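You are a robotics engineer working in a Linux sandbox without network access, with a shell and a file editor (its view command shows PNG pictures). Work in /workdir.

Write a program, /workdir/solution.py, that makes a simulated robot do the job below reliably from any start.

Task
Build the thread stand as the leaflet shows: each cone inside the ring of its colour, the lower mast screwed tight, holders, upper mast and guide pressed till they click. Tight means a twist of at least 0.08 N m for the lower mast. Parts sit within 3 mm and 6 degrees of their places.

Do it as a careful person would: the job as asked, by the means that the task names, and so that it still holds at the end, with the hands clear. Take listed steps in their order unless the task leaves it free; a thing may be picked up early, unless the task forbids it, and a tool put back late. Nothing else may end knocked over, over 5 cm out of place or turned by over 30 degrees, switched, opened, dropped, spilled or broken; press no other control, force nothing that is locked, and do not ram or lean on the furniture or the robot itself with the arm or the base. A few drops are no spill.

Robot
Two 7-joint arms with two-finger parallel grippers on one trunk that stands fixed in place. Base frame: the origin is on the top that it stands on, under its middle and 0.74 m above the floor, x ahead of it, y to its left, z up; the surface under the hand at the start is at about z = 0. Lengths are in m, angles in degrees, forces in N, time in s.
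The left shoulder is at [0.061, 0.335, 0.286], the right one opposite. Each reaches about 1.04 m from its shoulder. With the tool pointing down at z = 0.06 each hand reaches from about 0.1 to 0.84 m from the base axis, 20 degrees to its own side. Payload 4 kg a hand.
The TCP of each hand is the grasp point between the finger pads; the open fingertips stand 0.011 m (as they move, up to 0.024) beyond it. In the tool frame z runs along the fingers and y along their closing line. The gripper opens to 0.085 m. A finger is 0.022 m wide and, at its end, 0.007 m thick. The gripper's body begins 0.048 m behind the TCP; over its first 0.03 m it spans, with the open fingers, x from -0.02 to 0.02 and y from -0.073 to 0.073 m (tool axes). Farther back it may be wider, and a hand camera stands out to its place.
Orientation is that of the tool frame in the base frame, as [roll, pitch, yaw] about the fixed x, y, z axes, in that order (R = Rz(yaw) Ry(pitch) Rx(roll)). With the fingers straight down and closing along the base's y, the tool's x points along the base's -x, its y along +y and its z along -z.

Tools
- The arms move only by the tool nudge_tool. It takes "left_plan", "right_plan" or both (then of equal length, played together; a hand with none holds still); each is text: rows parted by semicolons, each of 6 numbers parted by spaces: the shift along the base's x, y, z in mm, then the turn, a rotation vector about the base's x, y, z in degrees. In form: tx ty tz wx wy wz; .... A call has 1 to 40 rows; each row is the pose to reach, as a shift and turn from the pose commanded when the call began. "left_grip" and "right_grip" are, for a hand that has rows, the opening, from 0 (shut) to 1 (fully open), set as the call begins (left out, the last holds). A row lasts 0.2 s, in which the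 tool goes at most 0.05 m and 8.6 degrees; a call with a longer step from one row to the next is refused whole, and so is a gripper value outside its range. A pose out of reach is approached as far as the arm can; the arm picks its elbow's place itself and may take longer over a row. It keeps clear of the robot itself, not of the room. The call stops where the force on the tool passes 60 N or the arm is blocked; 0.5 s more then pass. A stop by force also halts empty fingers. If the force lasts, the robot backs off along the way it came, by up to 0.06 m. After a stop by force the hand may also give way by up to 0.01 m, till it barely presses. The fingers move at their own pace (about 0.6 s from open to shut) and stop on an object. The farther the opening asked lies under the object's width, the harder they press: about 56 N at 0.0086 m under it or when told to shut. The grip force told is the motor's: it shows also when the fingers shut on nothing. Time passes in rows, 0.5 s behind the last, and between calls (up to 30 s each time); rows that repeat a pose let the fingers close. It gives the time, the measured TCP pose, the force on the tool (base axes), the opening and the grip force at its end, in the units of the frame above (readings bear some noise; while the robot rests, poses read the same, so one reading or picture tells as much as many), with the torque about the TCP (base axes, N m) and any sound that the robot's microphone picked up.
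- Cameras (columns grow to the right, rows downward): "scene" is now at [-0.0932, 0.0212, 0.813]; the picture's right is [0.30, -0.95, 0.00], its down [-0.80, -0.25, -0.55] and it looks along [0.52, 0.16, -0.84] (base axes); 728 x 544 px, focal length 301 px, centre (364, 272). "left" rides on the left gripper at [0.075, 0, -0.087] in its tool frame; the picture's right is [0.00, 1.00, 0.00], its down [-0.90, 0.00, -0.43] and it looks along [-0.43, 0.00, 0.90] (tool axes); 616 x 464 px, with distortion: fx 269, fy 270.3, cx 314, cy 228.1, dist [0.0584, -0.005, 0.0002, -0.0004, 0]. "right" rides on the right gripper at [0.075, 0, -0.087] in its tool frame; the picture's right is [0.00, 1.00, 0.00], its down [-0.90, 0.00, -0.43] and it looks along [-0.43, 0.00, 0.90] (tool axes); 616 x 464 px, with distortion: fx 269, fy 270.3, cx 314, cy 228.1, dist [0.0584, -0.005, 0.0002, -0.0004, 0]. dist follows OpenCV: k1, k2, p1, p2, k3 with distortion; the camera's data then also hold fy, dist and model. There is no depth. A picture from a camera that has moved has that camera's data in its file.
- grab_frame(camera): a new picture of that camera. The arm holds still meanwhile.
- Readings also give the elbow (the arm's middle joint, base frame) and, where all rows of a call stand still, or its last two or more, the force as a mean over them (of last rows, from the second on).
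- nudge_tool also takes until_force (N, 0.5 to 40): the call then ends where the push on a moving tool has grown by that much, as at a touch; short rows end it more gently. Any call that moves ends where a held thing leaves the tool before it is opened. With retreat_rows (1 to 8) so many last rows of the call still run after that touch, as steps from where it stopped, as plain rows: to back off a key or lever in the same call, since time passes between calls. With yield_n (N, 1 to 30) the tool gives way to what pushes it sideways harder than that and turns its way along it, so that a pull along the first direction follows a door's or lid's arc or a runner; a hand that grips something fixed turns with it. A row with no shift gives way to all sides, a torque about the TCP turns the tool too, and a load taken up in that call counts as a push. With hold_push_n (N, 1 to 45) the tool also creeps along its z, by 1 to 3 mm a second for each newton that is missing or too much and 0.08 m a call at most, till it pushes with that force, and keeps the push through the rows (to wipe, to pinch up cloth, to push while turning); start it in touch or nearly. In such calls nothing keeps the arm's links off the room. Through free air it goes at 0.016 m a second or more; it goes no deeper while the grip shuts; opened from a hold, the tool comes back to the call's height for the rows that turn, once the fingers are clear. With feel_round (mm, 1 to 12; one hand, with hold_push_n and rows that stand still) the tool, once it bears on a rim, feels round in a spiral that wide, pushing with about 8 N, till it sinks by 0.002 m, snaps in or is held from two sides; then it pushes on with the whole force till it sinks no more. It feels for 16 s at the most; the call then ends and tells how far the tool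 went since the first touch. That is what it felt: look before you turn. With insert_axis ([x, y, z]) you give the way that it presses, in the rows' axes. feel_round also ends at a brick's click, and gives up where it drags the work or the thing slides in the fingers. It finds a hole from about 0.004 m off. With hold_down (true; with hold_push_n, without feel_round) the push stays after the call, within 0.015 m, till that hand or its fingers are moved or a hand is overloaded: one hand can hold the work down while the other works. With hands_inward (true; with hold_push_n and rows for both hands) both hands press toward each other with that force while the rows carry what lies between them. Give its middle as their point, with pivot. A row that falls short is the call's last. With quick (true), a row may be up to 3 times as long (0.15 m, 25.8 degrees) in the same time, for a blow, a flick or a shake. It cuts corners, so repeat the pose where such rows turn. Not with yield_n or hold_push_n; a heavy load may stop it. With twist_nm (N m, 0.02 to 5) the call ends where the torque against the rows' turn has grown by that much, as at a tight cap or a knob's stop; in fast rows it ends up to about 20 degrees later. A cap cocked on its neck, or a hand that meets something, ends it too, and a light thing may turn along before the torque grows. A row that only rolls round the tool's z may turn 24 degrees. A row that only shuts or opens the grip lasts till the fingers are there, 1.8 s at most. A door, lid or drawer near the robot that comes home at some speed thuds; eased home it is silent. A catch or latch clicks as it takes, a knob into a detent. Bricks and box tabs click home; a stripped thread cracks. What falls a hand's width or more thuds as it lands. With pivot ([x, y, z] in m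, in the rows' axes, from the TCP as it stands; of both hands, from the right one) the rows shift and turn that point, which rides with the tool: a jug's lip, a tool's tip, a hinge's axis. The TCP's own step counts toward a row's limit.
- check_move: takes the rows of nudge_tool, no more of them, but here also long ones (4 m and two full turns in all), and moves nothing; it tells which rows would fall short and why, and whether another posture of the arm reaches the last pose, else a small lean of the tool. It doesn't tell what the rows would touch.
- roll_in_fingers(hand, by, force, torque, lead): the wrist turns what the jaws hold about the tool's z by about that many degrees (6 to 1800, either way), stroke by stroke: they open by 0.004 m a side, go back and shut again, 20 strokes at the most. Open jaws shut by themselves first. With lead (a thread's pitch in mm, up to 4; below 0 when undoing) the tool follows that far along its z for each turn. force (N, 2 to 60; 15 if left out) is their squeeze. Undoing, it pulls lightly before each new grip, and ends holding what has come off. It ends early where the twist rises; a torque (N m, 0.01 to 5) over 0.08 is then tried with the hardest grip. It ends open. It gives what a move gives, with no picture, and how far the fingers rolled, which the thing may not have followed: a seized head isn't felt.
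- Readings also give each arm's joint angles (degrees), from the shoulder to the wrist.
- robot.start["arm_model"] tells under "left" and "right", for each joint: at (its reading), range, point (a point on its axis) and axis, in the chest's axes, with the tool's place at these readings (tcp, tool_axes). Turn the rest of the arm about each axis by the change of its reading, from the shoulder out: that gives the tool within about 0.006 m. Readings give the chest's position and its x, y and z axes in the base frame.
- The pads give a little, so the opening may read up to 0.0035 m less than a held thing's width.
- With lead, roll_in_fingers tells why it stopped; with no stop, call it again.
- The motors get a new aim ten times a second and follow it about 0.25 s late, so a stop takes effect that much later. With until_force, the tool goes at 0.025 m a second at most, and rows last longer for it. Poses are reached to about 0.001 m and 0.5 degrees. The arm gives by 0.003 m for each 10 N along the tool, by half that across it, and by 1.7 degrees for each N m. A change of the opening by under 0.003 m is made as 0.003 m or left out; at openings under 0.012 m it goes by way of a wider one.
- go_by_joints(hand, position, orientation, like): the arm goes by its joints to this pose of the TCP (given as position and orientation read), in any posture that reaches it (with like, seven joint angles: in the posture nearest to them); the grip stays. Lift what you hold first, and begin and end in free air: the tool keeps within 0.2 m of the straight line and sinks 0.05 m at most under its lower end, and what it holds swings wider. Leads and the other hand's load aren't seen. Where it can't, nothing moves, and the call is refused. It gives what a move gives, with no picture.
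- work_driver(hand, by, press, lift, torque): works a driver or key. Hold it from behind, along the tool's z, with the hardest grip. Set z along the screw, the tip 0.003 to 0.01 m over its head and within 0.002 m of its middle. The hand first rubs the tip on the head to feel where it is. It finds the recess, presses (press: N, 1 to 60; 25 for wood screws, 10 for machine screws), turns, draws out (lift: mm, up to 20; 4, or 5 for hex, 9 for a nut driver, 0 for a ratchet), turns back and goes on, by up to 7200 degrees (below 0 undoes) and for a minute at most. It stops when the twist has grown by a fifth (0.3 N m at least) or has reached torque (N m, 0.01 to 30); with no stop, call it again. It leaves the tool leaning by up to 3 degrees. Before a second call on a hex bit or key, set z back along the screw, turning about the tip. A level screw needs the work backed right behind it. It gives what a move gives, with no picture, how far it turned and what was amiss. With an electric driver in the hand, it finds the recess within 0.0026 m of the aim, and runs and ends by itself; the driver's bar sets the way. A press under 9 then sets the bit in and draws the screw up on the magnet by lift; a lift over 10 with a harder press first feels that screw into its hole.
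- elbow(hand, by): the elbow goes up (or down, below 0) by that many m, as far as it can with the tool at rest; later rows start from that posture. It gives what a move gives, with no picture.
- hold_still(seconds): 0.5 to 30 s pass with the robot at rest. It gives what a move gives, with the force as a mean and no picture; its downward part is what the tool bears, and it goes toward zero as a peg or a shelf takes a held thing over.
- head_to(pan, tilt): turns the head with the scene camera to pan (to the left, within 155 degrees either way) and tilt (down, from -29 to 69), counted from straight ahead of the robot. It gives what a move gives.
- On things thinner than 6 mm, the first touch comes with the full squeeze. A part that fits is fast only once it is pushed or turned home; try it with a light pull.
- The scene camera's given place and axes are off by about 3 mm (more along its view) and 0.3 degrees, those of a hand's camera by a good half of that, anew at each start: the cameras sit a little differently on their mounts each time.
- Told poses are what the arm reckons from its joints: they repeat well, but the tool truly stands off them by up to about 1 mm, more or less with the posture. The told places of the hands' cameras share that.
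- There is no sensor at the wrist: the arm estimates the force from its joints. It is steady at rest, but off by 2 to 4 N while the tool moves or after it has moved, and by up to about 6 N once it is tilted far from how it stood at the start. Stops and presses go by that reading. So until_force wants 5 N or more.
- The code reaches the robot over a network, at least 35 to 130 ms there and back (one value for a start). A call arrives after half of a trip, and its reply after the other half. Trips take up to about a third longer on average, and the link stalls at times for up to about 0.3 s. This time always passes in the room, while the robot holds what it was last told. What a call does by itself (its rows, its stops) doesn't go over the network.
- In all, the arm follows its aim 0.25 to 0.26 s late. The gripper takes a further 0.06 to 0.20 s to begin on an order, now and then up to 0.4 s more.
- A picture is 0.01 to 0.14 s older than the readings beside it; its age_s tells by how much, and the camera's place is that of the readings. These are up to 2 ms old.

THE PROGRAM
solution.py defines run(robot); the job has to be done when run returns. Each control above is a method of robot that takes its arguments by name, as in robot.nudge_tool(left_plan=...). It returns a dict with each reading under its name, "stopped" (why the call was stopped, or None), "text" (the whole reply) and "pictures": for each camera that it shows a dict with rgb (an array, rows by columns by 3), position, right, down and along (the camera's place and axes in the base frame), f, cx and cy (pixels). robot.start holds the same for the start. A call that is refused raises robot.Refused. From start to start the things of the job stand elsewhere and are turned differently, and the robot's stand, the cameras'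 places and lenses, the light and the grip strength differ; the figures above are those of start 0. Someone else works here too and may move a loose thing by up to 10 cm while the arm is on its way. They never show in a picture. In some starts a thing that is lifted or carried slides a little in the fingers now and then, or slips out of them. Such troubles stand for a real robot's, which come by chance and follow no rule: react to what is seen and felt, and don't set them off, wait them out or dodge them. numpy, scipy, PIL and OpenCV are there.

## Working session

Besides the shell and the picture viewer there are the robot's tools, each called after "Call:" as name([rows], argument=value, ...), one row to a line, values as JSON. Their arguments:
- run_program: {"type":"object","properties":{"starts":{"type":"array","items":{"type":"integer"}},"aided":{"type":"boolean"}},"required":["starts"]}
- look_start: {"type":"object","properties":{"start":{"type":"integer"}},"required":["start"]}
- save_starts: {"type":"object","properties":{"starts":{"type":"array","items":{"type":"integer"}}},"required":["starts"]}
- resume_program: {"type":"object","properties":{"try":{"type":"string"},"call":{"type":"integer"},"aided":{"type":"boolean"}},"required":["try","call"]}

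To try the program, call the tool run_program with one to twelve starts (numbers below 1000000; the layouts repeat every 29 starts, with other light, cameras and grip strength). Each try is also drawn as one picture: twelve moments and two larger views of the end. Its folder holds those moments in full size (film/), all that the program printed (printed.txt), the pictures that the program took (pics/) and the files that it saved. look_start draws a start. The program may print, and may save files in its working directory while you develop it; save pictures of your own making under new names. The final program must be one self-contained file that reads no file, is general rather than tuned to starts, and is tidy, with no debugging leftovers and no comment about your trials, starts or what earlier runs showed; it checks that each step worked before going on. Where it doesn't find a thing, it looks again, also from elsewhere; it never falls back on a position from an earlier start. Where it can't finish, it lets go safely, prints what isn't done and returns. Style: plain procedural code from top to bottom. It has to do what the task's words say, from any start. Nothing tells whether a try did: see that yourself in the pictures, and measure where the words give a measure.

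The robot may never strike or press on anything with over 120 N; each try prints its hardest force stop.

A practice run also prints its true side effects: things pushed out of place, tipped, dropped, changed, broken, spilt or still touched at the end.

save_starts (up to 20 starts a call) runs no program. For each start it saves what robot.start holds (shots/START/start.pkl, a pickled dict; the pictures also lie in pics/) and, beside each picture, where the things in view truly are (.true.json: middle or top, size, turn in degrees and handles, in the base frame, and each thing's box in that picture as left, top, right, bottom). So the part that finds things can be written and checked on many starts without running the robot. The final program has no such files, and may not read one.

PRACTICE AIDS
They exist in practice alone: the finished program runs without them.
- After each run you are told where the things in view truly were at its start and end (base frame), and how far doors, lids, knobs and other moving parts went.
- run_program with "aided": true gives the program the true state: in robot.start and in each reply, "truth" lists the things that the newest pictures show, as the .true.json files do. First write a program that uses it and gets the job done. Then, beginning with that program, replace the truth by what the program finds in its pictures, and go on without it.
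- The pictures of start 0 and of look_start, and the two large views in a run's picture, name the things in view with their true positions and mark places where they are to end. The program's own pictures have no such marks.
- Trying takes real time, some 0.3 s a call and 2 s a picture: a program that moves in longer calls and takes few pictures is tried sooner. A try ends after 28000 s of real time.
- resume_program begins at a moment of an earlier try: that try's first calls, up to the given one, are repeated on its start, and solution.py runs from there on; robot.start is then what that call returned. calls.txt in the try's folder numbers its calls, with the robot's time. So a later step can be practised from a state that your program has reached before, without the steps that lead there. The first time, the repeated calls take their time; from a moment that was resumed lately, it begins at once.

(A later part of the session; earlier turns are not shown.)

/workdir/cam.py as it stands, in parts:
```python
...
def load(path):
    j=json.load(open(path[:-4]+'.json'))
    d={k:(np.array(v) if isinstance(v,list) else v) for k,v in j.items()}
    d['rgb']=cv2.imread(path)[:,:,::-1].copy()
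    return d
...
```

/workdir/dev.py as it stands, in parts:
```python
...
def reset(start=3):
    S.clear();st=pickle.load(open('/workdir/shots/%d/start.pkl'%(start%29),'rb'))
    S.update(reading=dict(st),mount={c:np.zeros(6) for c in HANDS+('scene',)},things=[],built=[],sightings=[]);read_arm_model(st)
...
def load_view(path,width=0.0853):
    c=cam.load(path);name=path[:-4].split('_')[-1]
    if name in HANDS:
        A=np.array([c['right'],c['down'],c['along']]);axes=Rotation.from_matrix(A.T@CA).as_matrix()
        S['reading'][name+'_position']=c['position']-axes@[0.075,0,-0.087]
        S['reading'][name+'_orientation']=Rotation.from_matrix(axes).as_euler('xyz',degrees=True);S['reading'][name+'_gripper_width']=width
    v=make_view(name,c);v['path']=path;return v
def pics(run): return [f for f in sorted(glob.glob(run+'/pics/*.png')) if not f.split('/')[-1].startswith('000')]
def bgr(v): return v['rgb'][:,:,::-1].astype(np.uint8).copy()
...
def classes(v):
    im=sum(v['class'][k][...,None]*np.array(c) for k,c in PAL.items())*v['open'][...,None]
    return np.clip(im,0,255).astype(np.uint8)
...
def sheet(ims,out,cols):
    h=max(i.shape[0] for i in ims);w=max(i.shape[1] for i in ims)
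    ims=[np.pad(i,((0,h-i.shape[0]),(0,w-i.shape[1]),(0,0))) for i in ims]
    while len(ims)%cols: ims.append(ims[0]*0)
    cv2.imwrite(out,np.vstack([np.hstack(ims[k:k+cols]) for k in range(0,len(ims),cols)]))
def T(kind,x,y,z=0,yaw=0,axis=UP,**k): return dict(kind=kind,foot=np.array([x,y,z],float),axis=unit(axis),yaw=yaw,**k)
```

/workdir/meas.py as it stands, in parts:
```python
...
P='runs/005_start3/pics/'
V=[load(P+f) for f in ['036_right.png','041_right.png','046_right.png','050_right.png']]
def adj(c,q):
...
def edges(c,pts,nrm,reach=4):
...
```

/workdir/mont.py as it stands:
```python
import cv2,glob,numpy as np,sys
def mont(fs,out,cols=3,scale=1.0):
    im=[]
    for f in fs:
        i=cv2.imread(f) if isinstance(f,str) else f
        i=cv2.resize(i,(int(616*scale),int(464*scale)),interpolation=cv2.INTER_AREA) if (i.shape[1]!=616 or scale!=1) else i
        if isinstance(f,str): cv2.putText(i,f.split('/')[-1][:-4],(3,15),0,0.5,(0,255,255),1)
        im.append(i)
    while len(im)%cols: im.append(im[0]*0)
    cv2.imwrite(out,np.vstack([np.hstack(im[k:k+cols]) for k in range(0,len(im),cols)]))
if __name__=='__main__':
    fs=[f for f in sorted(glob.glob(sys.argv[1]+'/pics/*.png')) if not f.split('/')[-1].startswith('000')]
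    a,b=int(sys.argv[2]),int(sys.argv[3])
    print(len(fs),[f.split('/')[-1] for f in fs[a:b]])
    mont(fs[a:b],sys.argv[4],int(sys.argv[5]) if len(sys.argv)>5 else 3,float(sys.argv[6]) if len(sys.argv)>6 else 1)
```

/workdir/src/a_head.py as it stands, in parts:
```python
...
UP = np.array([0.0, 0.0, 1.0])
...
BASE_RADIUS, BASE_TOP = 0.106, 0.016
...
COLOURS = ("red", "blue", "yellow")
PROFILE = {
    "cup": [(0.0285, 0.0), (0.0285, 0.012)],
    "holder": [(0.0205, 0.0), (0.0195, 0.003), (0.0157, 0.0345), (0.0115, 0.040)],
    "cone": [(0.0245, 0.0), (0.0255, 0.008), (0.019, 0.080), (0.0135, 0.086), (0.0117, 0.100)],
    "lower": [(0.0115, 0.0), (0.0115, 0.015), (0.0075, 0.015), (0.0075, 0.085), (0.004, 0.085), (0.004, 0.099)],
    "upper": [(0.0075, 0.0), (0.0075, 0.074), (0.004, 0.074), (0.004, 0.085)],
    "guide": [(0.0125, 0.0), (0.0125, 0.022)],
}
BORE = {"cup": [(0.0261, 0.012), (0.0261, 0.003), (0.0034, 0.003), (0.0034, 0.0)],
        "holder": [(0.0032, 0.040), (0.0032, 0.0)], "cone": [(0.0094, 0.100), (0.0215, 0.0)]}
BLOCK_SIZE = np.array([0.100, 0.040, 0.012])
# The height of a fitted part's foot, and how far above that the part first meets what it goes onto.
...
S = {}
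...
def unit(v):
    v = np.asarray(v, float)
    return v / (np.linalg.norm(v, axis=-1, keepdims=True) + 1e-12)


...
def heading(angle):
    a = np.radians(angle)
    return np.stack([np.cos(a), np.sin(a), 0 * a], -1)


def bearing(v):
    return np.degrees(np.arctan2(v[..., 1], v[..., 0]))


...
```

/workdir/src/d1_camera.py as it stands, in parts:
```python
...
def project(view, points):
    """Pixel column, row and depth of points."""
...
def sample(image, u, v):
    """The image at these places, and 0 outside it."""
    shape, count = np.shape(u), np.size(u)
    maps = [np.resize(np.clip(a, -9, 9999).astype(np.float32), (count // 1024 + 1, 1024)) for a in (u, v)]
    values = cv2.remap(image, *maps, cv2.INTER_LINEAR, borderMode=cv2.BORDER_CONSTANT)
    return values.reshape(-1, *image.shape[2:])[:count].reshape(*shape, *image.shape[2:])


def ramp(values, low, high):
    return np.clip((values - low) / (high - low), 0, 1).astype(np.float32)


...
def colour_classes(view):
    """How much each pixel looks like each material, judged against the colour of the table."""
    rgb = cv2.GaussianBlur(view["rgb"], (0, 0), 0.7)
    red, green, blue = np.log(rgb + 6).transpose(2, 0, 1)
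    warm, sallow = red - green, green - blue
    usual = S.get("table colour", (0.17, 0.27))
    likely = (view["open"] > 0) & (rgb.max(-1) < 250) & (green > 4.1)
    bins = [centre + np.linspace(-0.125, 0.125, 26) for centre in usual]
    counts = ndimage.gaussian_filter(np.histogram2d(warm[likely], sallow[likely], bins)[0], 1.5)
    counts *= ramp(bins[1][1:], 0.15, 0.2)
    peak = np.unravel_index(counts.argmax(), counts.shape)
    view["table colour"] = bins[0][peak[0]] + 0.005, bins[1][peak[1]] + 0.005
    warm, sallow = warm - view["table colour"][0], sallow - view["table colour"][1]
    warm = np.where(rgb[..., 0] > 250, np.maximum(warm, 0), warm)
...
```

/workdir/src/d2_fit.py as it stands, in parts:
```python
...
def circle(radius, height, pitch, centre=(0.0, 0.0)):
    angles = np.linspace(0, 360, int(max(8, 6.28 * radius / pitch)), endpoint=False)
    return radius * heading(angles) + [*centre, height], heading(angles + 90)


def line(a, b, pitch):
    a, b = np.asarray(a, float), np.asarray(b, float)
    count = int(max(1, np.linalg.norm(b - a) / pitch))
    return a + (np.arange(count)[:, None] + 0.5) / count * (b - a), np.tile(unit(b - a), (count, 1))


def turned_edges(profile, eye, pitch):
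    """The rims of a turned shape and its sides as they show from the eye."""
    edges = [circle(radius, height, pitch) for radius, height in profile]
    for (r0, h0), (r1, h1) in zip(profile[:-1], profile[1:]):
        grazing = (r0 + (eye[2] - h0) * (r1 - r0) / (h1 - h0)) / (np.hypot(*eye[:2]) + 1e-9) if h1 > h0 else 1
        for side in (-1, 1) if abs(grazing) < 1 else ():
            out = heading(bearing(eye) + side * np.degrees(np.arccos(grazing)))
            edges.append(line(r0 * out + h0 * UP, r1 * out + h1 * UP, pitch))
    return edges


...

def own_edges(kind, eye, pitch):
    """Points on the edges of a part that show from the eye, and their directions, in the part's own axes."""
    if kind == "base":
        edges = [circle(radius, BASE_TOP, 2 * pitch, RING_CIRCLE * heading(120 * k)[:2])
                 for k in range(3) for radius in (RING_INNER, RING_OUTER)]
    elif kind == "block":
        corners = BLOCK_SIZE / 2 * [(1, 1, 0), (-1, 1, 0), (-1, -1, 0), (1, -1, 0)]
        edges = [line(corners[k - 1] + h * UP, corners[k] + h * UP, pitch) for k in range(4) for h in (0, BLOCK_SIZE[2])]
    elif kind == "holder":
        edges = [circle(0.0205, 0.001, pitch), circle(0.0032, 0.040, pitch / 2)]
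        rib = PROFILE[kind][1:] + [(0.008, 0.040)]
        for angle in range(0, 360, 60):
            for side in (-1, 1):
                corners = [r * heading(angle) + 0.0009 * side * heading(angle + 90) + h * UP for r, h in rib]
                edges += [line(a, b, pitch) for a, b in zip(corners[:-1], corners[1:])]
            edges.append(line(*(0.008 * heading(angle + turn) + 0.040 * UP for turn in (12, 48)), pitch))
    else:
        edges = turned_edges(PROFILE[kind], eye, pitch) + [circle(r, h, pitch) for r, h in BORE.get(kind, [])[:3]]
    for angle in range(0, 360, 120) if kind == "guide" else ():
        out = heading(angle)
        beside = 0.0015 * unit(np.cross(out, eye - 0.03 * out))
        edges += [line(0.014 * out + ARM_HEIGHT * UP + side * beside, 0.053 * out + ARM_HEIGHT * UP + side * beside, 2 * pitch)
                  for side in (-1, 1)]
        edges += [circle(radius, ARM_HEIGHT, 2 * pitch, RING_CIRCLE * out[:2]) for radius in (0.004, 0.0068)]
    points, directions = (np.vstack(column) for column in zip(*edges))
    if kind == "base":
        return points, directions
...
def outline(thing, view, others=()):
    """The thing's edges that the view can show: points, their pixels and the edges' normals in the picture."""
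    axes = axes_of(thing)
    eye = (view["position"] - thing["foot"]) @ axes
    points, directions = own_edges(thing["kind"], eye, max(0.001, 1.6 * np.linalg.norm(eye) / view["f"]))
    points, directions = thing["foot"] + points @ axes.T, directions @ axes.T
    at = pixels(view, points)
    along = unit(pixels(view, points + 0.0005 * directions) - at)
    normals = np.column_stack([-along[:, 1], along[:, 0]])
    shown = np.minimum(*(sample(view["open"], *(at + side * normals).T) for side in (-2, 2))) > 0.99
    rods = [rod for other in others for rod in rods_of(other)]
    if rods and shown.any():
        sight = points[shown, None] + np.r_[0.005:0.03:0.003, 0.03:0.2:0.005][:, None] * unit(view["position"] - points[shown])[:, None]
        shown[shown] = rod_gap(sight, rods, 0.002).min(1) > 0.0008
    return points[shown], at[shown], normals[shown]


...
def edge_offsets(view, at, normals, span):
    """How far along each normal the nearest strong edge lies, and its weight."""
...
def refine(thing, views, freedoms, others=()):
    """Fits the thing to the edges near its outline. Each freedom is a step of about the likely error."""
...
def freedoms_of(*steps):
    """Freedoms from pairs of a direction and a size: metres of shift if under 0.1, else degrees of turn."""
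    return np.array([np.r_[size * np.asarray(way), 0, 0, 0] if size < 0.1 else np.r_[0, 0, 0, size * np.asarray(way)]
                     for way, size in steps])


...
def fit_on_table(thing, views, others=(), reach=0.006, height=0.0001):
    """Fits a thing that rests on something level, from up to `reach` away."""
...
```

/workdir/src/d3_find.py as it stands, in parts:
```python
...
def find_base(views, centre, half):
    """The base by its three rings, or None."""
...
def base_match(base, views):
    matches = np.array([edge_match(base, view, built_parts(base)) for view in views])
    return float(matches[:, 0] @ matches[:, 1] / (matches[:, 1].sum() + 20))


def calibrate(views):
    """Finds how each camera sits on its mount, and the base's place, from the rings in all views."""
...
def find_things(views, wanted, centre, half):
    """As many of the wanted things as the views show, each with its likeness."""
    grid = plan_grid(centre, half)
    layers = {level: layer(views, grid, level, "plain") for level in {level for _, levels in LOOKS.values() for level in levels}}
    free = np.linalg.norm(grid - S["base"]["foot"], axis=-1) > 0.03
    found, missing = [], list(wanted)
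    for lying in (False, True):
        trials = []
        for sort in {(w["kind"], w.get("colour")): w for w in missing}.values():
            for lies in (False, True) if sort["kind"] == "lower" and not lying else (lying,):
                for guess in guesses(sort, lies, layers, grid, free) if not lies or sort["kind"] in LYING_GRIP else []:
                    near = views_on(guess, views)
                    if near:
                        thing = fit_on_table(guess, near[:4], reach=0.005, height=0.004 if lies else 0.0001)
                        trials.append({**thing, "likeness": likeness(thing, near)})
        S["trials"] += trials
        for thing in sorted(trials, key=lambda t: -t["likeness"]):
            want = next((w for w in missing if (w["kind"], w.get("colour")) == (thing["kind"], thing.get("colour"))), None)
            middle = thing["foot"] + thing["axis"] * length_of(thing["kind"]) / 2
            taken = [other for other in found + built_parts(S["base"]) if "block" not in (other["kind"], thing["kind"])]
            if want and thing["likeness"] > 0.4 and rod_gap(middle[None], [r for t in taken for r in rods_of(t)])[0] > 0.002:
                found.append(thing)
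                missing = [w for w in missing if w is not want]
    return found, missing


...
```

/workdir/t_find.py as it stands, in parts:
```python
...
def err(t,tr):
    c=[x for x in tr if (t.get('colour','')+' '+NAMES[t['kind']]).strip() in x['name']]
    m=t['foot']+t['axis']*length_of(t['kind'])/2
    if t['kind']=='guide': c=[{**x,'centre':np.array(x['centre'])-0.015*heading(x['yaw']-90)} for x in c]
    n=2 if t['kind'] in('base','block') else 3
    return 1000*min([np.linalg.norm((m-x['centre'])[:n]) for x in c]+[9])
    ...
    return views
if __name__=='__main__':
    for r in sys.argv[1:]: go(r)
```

View /workdir/tmp/m.jpg

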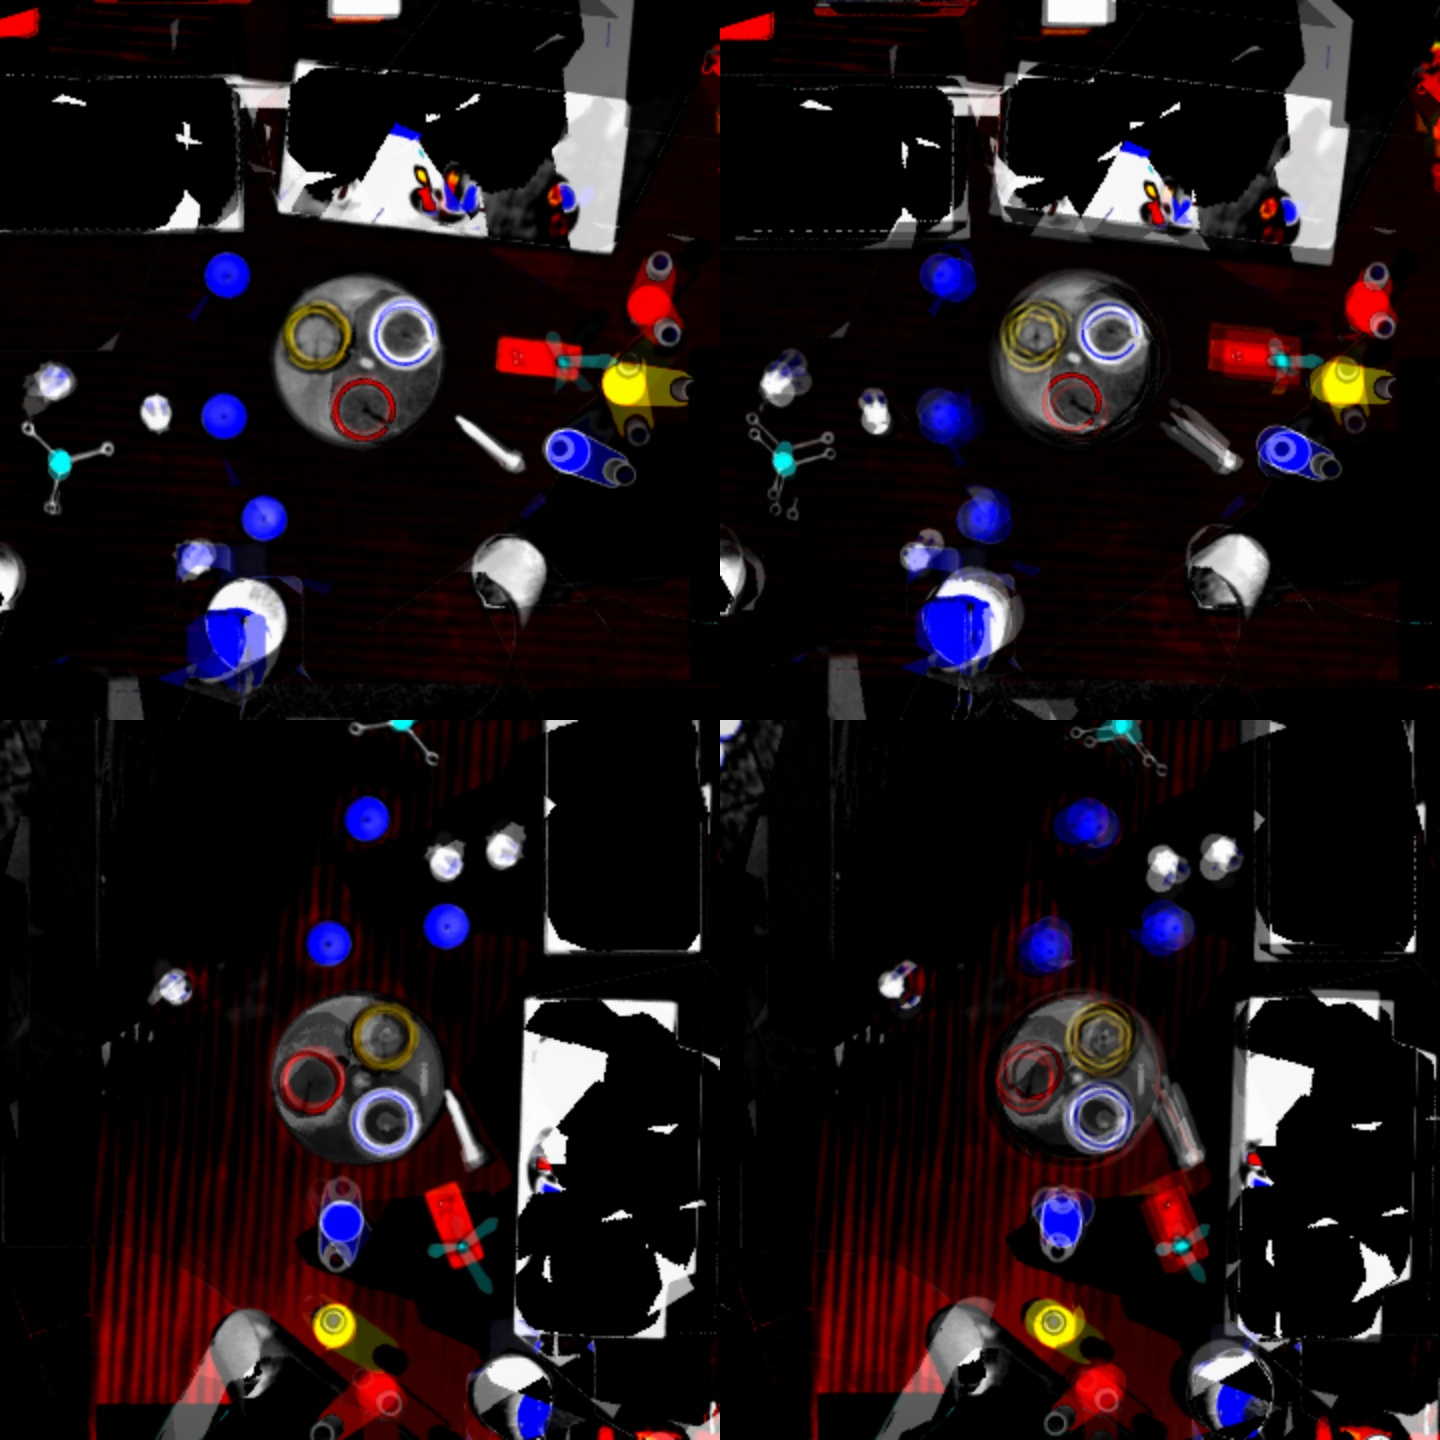

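```bash
cd /workdir && python3 - <<'EOF'
p='src/d2_fit.py';s=open(p).read()
s=s.replace('''def turned_edges(profile, eye, pitch):
    """The rims of a turned shape and its sides as they show from the eye."""
''','''def turned_edges(profile, eye, pitch, mirrored=None):
    """The rims of a turned shape and its sides as they show from the eye. A bright rod that lies
    mirrors the table on its flanks, so it seems to end where it mirrors the level direction."""
''').replace('''            edges.append(line(r0 * out + h0 * UP, r1 * out + h1 * UP, pitch))
''','''            if mirrored is not None and r0 < 0.01:
                out = unit(heading(bearing(eye)) + side * mirrored)
            edges.append(line(r0 * out + h0 * UP, r1 * out + h1 * UP, pitch))
''').replace("def own_edges(kind, eye, pitch):","def own_edges(kind, eye, pitch, lying):").replace('''        edges = turned_edges(PROFILE[kind], eye, pitch) + [circle(r, h, pitch) for r, h in BORE.get(kind, [])[:3]]
''','''        edges = turned_edges(PROFILE[kind], eye, pitch, heading(0) if lying and kind == "lower" else None)
        edges += [circle(radius, height, pitch) for radius, height in BORE.get(kind, [])[:3]]
''').replace('''/ view["f"]))
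''','''/ view["f"]), abs(axes[2, 2]) < 0.7)
''')
open(p,'w').write(s)
p='src/a_head.py';s=open(p).read()
s=s.replace("(0.004, 0.085), (0.004, 0.099)]","(0.004, 0.085),\n              (0.004, 0.0975), (0.0027, 0.099)]").replace("(0.004, 0.074), (0.004, 0.085)]","(0.004, 0.074), (0.004, 0.0845), (0.0027, 0.086)]")
open(p,'w').write(s)
EOF
cat > tmp/shape.py <<'EOF'
exec(open('dev.py').read())
reset();R='runs/012_start3/pics/%s.png'
S['base']=T('base',.283,-.137,0,179)
cal=[load_view(R%p,w) for p,w in (('086_right',.03),('071_right',.015),('080_right',.022),('083_right',.022),('061_right',.03),('027_right',.03),('036_left',.03),('104_left',.058),('109_left',.07),('149_left',.058),('154_left',.07),('127_right',.058))]+[load_view('runs/005_start3/pics/%s.png'%p) for p in ('036_right','041_right','046_right','050_right','019_left','029_left')]
calibrate(cal);print(S['mount'],S['base'])
V=lambda *l:[load_view(R%p,w) for p,w in l]
W=lambda *l:[load_view('runs/005_start3/pics/%s.png'%p) for p in l]
sets={'cup':[(T('cup',.319,.129),V(('094_left',.073),('096_left',.073))+W('024_left'))],
'holder':[(T('holder',.235,.145,0,-155),V(('162_right',.049),('164_right',.049))),(T('holder',.407,.211,0,-49),W('014_left','019_left'))],
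'cone':[(T('cone',.361,-.461),V(('223_right',.056),('225_right',.056))+W('046_right','050_right','055_right','060_right'))],
'upper':[(T('upper',.336,-.346,.012),V(('293_right',.031),('295_right',.031))+W('046_right','050_right','060_right'))],
'guide':[(T('guide',.343,.347,0,-20),V(('317_left',.041),('319_left',.041)))],
'lower':[(T('lower',.249,.040),V(('061_right',.031),('063_right',.031),('052_left',.031))),(T('lower',.207,.015,.0115,0,[.87,.5,-.047]),V(('036_left',.031),('039_left',.031),('027_right',.031)))]}
def obj(ss):
    tot=n=0
    for t,vs in ss:
        for v in vs:
            f=refine(t,[v],freedoms_of(((1,0,0),.001),((0,1,0),.001),(UP,.0002),(UP,1)))
            pts,at,nm=outline(f,v);o,w=edge_offsets(v,at,nm,2);tot+=(w*np.exp(-o**2/0.6)).mean();n+=1
    return tot/n
for kind,ss in sets.items():
    ss=[(fit_on_table(t,vs),vs) for t,vs in ss];best=obj(ss);b0=best
    for step in (0.0004,0.0002,0.0002,0.0001):
        for col in (0,1):
            for val in sorted({p[col] for D in (PROFILE,BORE) for p in D.get(kind,[])}):
                if val==0: continue
                for d in (step,-step):
                    old=[list(D.get(kind,[])) for D in (PROFILE,BORE)]
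                    for D in (PROFILE,BORE):
                        if kind in D: D[kind]=[tuple(round(x+d,5) if (i==col and x==val) else x for i,x in enumerate(p)) for p in D[kind]]
                    o=obj(ss)
                    if o>best+0.001: best=o;break
                    PROFILE[kind]=old[0]
                    if kind in BORE: BORE[kind]=old[1]
    print(kind,round(b0,3),round(best,3),PROFILE[kind],BORE.get(kind))
EOF
python3 tmp/shape.py
```

```text
{'left': array([ 0.0003,  0.0002, -0.    , -0.0121,  0.1348,  0.2903]), 'right': array([ 0.0006,  0.0005, -0.0015,  0.1546,  0.0522, -0.0404]), 'scene': array([0., 0., 0., 0., 0., 0.])} {'kind': 'base', 'foot': array([ 0.2835, -0.1369,  0.    ]), 'axis': array([0., 0., 1.]), 'yaw': 178.85192493729977}
cup 0.586 0.637 [(0.0287, 0.0), (0.0287, 0.0118)] [(0.0264, 0.0118), (0.0264, 0.0034), (0.0032, 0.0034), (0.0032, 0.0)]
holder nan nan [(0.0205, 0.0), (0.0195, 0.003), (0.0157, 0.0345), (0.0115, 0.04)] [(0.0032, 0.04), (0.0032, 0.0)]
cone 0.434 0.624 [(0.0249, 0.0), (0.0259, 0.0089), (0.0186, 0.0808), (0.0132, 0.0868), (0.0116, 0.0991)] [(0.0094, 0.0991), (0.0215, 0.0)]
upper 0.443 0.533 [(0.0073, 0.0), (0.0073, 0.0742), (0.0039, 0.0742), (0.0039, 0.0841), (0.0027, 0.0858)] None
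guide 0.435 0.438 [(0.0125, 0.0), (0.0125, 0.0224)] None
lower 0.325 0.362 [(0.0121, 0.0), (0.0121, 0.0156), (0.0075, 0.0156), (0.0075, 0.0842), (0.004, 0.0842), (0.004, 0.0971), (0.0023, 0.0986)] None/workdir/tmp/shape.py:19: RuntimeWarning: Mean of empty slice.
  pts,at,nm=outline(f,v);o,w=edge_offsets(v,at,nm,2);tot+=(w*np.exp(-o**2/0.6)).mean();n+=1
numpy/_core/_methods.py:144: RuntimeWarning: invalid value encountered in scalar divide
  ret = ret.dtype.type(ret / rcount)
```

```bash
cd /workdir && python3 - <<'EOF'
p='src/a_head.py';s=open(p).read()
a=s.index("PROFILE = {");b=s.index("BLOCK_SIZE")
s=s[:a]+'''PROFILE = {
    "cup": [(0.0287, 0.0), (0.0287, 0.012)],
    "holder": [(0.0205, 0.0), (0.0195, 0.003), (0.0157, 0.0345), (0.0115, 0.040)],
    "cone": [(0.0249, 0.0), (0.0259, 0.009), (0.0186, 0.0808), (0.0132, 0.0868), (0.0116, 0.0994)],
    "lower": [(0.012, 0.0), (0.012, 0.0156), (0.0075, 0.0156), (0.0075, 0.0845), (0.004, 0.0845), (0.004, 0.0972), (0.0025, 0.0987)],
    "upper": [(0.0074, 0.0), (0.0074, 0.0742), (0.004, 0.0742), (0.004, 0.0842), (0.0027, 0.0858)],
    "guide": [(0.0125, 0.0), (0.0125, 0.0224)],
}
BORE = {"cup": [(0.0264, 0.012), (0.0264, 0.0034), (0.0033, 0.0034), (0.0033, 0.0)],
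        "holder": [(0.0032, 0.040), (0.0032, 0.0)], "cone": [(0.0094, 0.0994), (0.0215, 0.0)]}
'''+s[b:]
open(p,'w').write(s)
p='src/d3_find.py';s=open(p).read()
s=s.replace('''    free = np.linalg.norm(grid - S["base"]["foot"], axis=-1) > 0.03
''','''    ground = np.max([sample(view["bare"].astype(np.float32), *project(view, grid)[:2]) for view in views], 0)
    out = np.linalg.norm(grid - S["base"]["foot"], axis=-1)
    free = ramp(cv2.blur(np.maximum(ground, out < BASE_RADIUS).astype(np.float32), (41, 41)), 0.15, 0.5) * (out > 0.02)
''').replace("reach=0.005, height","reach=0.008 if sort[\"kind\"] == \"cone\" else 0.005, height")
open(p,'w').write(s)
EOF
(python3 t_find.py runs/009_start0 runs/010_start{24,8} runs/011_start{1,11,16,18} > tmp/a.txt 2>&1 &  python3 t_find.py runs/011_start{2,20,21,22,27,4,6,7} > tmp/b.txt 2>&1; wait); cat tmp/a.txt tmp/b.txt | sed 's/np.float64//g'
```

```text
009_start0 base ((1.3), 0.8) 1.2 0.94 t 2 3 6 1  
    blo 0.68/2 con 0.75/0 con 0.75/3 con 0.66/2 cup 0.83/1 cup 0.77/1 cup 0.74/2 gui 0.64/2 hol 0.63/2 hol 0.62/1 hol 0.60/1 low 0.63/2 upp 0.73/2 | false {'block': 0.13, 'lower': 0.3, 'upper': 0.61, 'guide': 0.12, 'cup': 0.21, 'holder': 0.12, 'cone': 0.05}
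010_start24 base ((7.3), 0.65) 0.4 0.81 t 1 1 6 1  
    blo 0.65/1 con 0.75/1 con 0.72/1 con 0.71/1 cup 0.72/1 cup 0.72/1 cup 0.70/0 gui 0.44/1 hol 0.63/0 hol 0.59/1 hol 0.46/1 low 0.54/1 upp 0.43/2 | false {'block': 0.13, 'lower': 0.34, 'upper': 0.37, 'guide': 0.15, 'cup': 0.12, 'holder': 0.22, 'cone': 0.11}
010_start8 base ((10.9), 0.82) 1.6 0.89 t 1 1 7 1 MISSING [{'kind': 'upper'}]
    blo 0.63/1 con 0.67/1 con 0.64/1 con 0.46/5 cup 0.77/2 cup 0.75/1 cup 0.71/1 gui 0.55/2 hol 0.69/1 hol 0.57/1 hol 0.54/1 low 0.55/2 | false {'block': 0.11, 'lower': 0.36, 'upper': 0.31, 'guide': 0.11, 'cup': 0.2, 'holder': 0.13, 'cone': 0.09}
011_start1 base ((1.6), 0.83) 0.7 0.93 t 1 1 7 1  
    blo 0.68/2 con 0.79/2 con 0.74/2 con 0.71/1 cup 0.79/1 cup 0.77/1 cup 0.76/1 gui 0.74/2 hol 0.65/1 hol 0.63/1 hol 0.57/1 low 0.61/3 upp 0.72/1 | false {'block': 0.09, 'lower': 0.3, 'upper': 0.53, 'guide': 0.1, 'cup': 0.13, 'holder': 0.15, 'cone': 0.21}
011_start11 base ((2.4), 0.8) 0.2 0.92 t 1 1 7 1  
    blo 0.64/1 con 0.71/3 con 0.69/2 con 0.57/3 cup 0.75/0 cup 0.73/0 cup 0.68/1 gui 0.67/2 hol 0.65/1 hol 0.62/0 hol 0.56/0 low 0.48/4 upp 0.58/3 | false {'block': 0.13, 'lower': 0.29, 'upper': 0.46, 'guide': 0.09, 'cup': 0.09, 'holder': 0.19, 'cone': 0.05}
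011_start16 base ((5.4), 0.8) 0.8 0.93 t 1 3 8 1 MISSING [{'kind': 'holder'}]
    blo 0.72/2 con 0.72/1 con 0.66/0 con 0.60/1 cup 0.78/1 cup 0.75/1 cup 0.69/1 gui 0.63/2 hol 0.65/2 hol 0.54/3 low 0.52/3 upp 0.71/1 | false {'block': 0.14, 'lower': 0.26, 'upper': 0.59, 'guide': 0.09, 'cup': 0.19, 'holder': 0.2, 'cone': 0.06}
011_start18 base ((4.6), 0.83) 0.5 0.94 t 1 2 8 1 MISSING [{'kind': 'cone', 'colour': 'yellow'}]
    blo 0.76/1 con 0.78/1 con 0.63/0 cup 0.76/1 cup 0.76/0 cup 0.58/2 gui 0.62/3 hol 0.65/1 hol 0.62/2 hol 0.62/2 low 0.57/3 upp 0.61/1 | false {'block': 0.14, 'lower': 0.28, 'upper': 0.43, 'guide': 0.09, 'cup': 0.15, 'holder': 0.17, 'cone': 0.27}
011_start2 base ((1.8), 0.81) 0.8 0.93 t 2 3 7 1  
    blo 0.63/1 con 0.75/1 con 0.73/1 con 0.68/2 cup 0.77/2 cup 0.76/1 cup 0.73/1 gui 0.68/1 hol 0.63/1 hol 0.59/2 hol 0.53/2 low 0.49/1 upp 0.67/1 | false {'block': 0.11, 'lower': 0.29, 'upper': 0.55, 'guide': 0.13, 'cup': 0.17, 'holder': 0.31, 'cone': 0.12}
011_start20 base ((4.7), 0.8) 1.9 0.93 t 2 1 8 1  
    blo 0.66/1 con 0.78/1 con 0.70/1 con 0.58/3 cup 0.76/3 cup 0.75/2 cup 0.74/2 gui 0.69/3 hol 0.71/3 hol 0.66/2 hol 0.60/2 low 0.46/6 upp 0.78/1 | false {'block': 0.1, 'lower': 0.3, 'upper': 0.59, 'guide': 0.12, 'cup': 0.28, 'holder': 0.19, 'cone': 0.06}
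011_start21 base None 1.2 0.92 t 1 0 7 1  
    blo 0.71/2 con 0.74/0 con 0.74/1 con 0.43/8 cup 0.74/3 cup 0.74/2 cup 0.73/2 gui 0.59/3 hol 0.63/1 hol 0.56/2 hol 0.54/2 low 0.54/2 upp 0.74/1 | false {'block': 0.08, 'lower': 0.27, 'upper': 0.56, 'guide': 0.11, 'cup': 0.21, 'holder': 0.17, 'cone': 0.07}
011_start22 base ((7.5), 0.83) 1.4 0.93 t 1 1 7 1  
    blo 0.68/1 con 0.74/2 con 0.65/2 con 0.49/0 cup 0.79/2 cup 0.76/1 cup 0.75/2 gui 0.68/1 hol 0.63/2 hol 0.62/2 hol 0.52/2 low 0.52/3 upp 0.73/1 | false {'block': 0.19, 'lower': 0.33, 'upper': 0.54, 'guide': 0.11, 'cup': 0.18, 'holder': 0.14, 'cone': 0.09}
011_start27 base ((1.8), 0.85) 0.8 0.94 t 1 1 7 1  
    blo 0.71/2 con 0.78/1 con 0.67/1 con 0.61/1 cup 0.74/1 cup 0.74/1 cup 0.68/1 gui 0.64/2 hol 0.65/1 hol 0.63/0 hol 0.58/1 low 0.45/7 upp 0.70/1 | false {'block': 0.17, 'lower': 0.36, 'upper': 0.53, 'guide': 0.15, 'cup': 0.17, 'holder': 0.23, 'cone': 0.16}
011_start4 base None 1.3 0.93 t 1 1 7 1  
    blo 0.63/2 con 0.78/2 con 0.73/1 con 0.68/1 cup 0.81/1 cup 0.77/1 cup 0.73/1 gui 0.59/3 hol 0.66/1 hol 0.57/1 hol 0.56/2 low 0.43/3 upp 0.76/1 | false {'block': 0.14, 'lower': 0.3, 'upper': 0.55, 'guide': 0.1, 'cup': 0.19, 'holder': 0.14, 'cone': 0.07}
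011_start6 base ((9.8), 0.86) 0.7 0.93 t 1 2 7 1  
    blo 0.72/0 con 0.77/1 con 0.72/0 con 0.68/0 cup 0.75/0 cup 0.75/1 cup 0.71/1 gui 0.64/0 hol 0.61/1 hol 0.54/1 hol 0.51/1 low 0.52/2 upp 0.70/0 | false {'block': 0.19, 'lower': 0.33, 'upper': 0.51, 'guide': 0.13, 'cup': 0.14, 'holder': 0.21, 'cone': 0.13}
011_start7 base ((2.8), 0.83) 0.0 0.92 t 1 0 7 1  
    blo 0.69/1 con 0.80/1 con 0.76/0 con 0.73/2 cup 0.75/1 cup 0.72/1 cup 0.71/2 gui 0.63/2 hol 0.68/0 hol 0.65/3 hol 0.52/2 low 0.54/0 upp 0.78/1 | false {'block': 0.14, 'lower': 0.38, 'upper': 0.55, 'guide': 0.11, 'cup': 0.21, 'holder': 0.17, 'cone': 0.13}
```

```bash
cd /workdir && cat > tmp/t.py <<'EOF'
exec(open('t_find.py').read().replace("__name__=='__main__'","0"))
out=[]
for run in ('runs/011_start21','runs/011_start4'):
    reset();v=load_view(pics(run)[0]);print(v['table colour']);out+=[bgr(v)[100:400,200:600],classes(v)[100:400,200:600]]
sheet([cv2.resize(o,None,fx=2,fy=2) for o in out],'tmp/m.jpg',2)
for s in range(29):
    reset(s);v=load_view('shots/%d/pics/000_scene.png'%s);tr=[x for x in json.load(open('shots/%d/pics/000_scene.true.json'%s)).values() if isinstance(x,list)][0]
    b=find_base([v],(0.35,0),0.6);print(s,np.round(v['table colour'],2),b and (round(err(b,tr)),round(base_match(b,[v]),2)),end='; ')
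EOF
python3 tmp/t.py
```

```text
(np.float64(0.22000000000000003), np.float64(0.32000000000000006))
(np.float64(0.15000000000000002), np.float64(0.25))
0 [0.18 0.27] (1, 0.8); 1 [0.17 0.28] (2, 0.83); 2 [0.18 0.25] (2, 0.82); 3 [0.19 0.31] (6, 0.85); 4 [0.15 0.25] None; 5 [0.15 0.29] (6, 0.79); 6 [0.16 0.25] (10, 0.86); 7 [0.1 0.2] (3, 0.83); 8 [0.27 0.39] (11, 0.82); 9 [0.14 0.25] (7, 0.84); 10 [0.15 0.23] (6, 0.84); 11 [0.08 0.19] (2, 0.8); 12 [0.18 0.29] (6, 0.81); 13 [0.16 0.22] (8, 0.82); 14 [0.11 0.2 ] (3, 0.82); 15 [0.2  0.31] (3, 0.82); 16 [0.09 0.2 ] (5, 0.8); 17 [0.15 0.27] (3, 0.85); 18 [0.09 0.19] (5, 0.83); 19 [0.17 0.27] (8, 0.85); 20 [0.13 0.2 ] (5, 0.8); 21 [0.22 0.32] None; 22 [0.18 0.28] (7, 0.83); 23 [0.1  0.19] (7, 0.84); 24 [0.13 0.25] (7, 0.67); 25 [0.16 0.3 ] None; 26 [0.05 0.19] (2, 0.81); 27 [0.1 0.2] (2, 0.85); 28 [0.17 0.2 ] (3, 0.83); 
```

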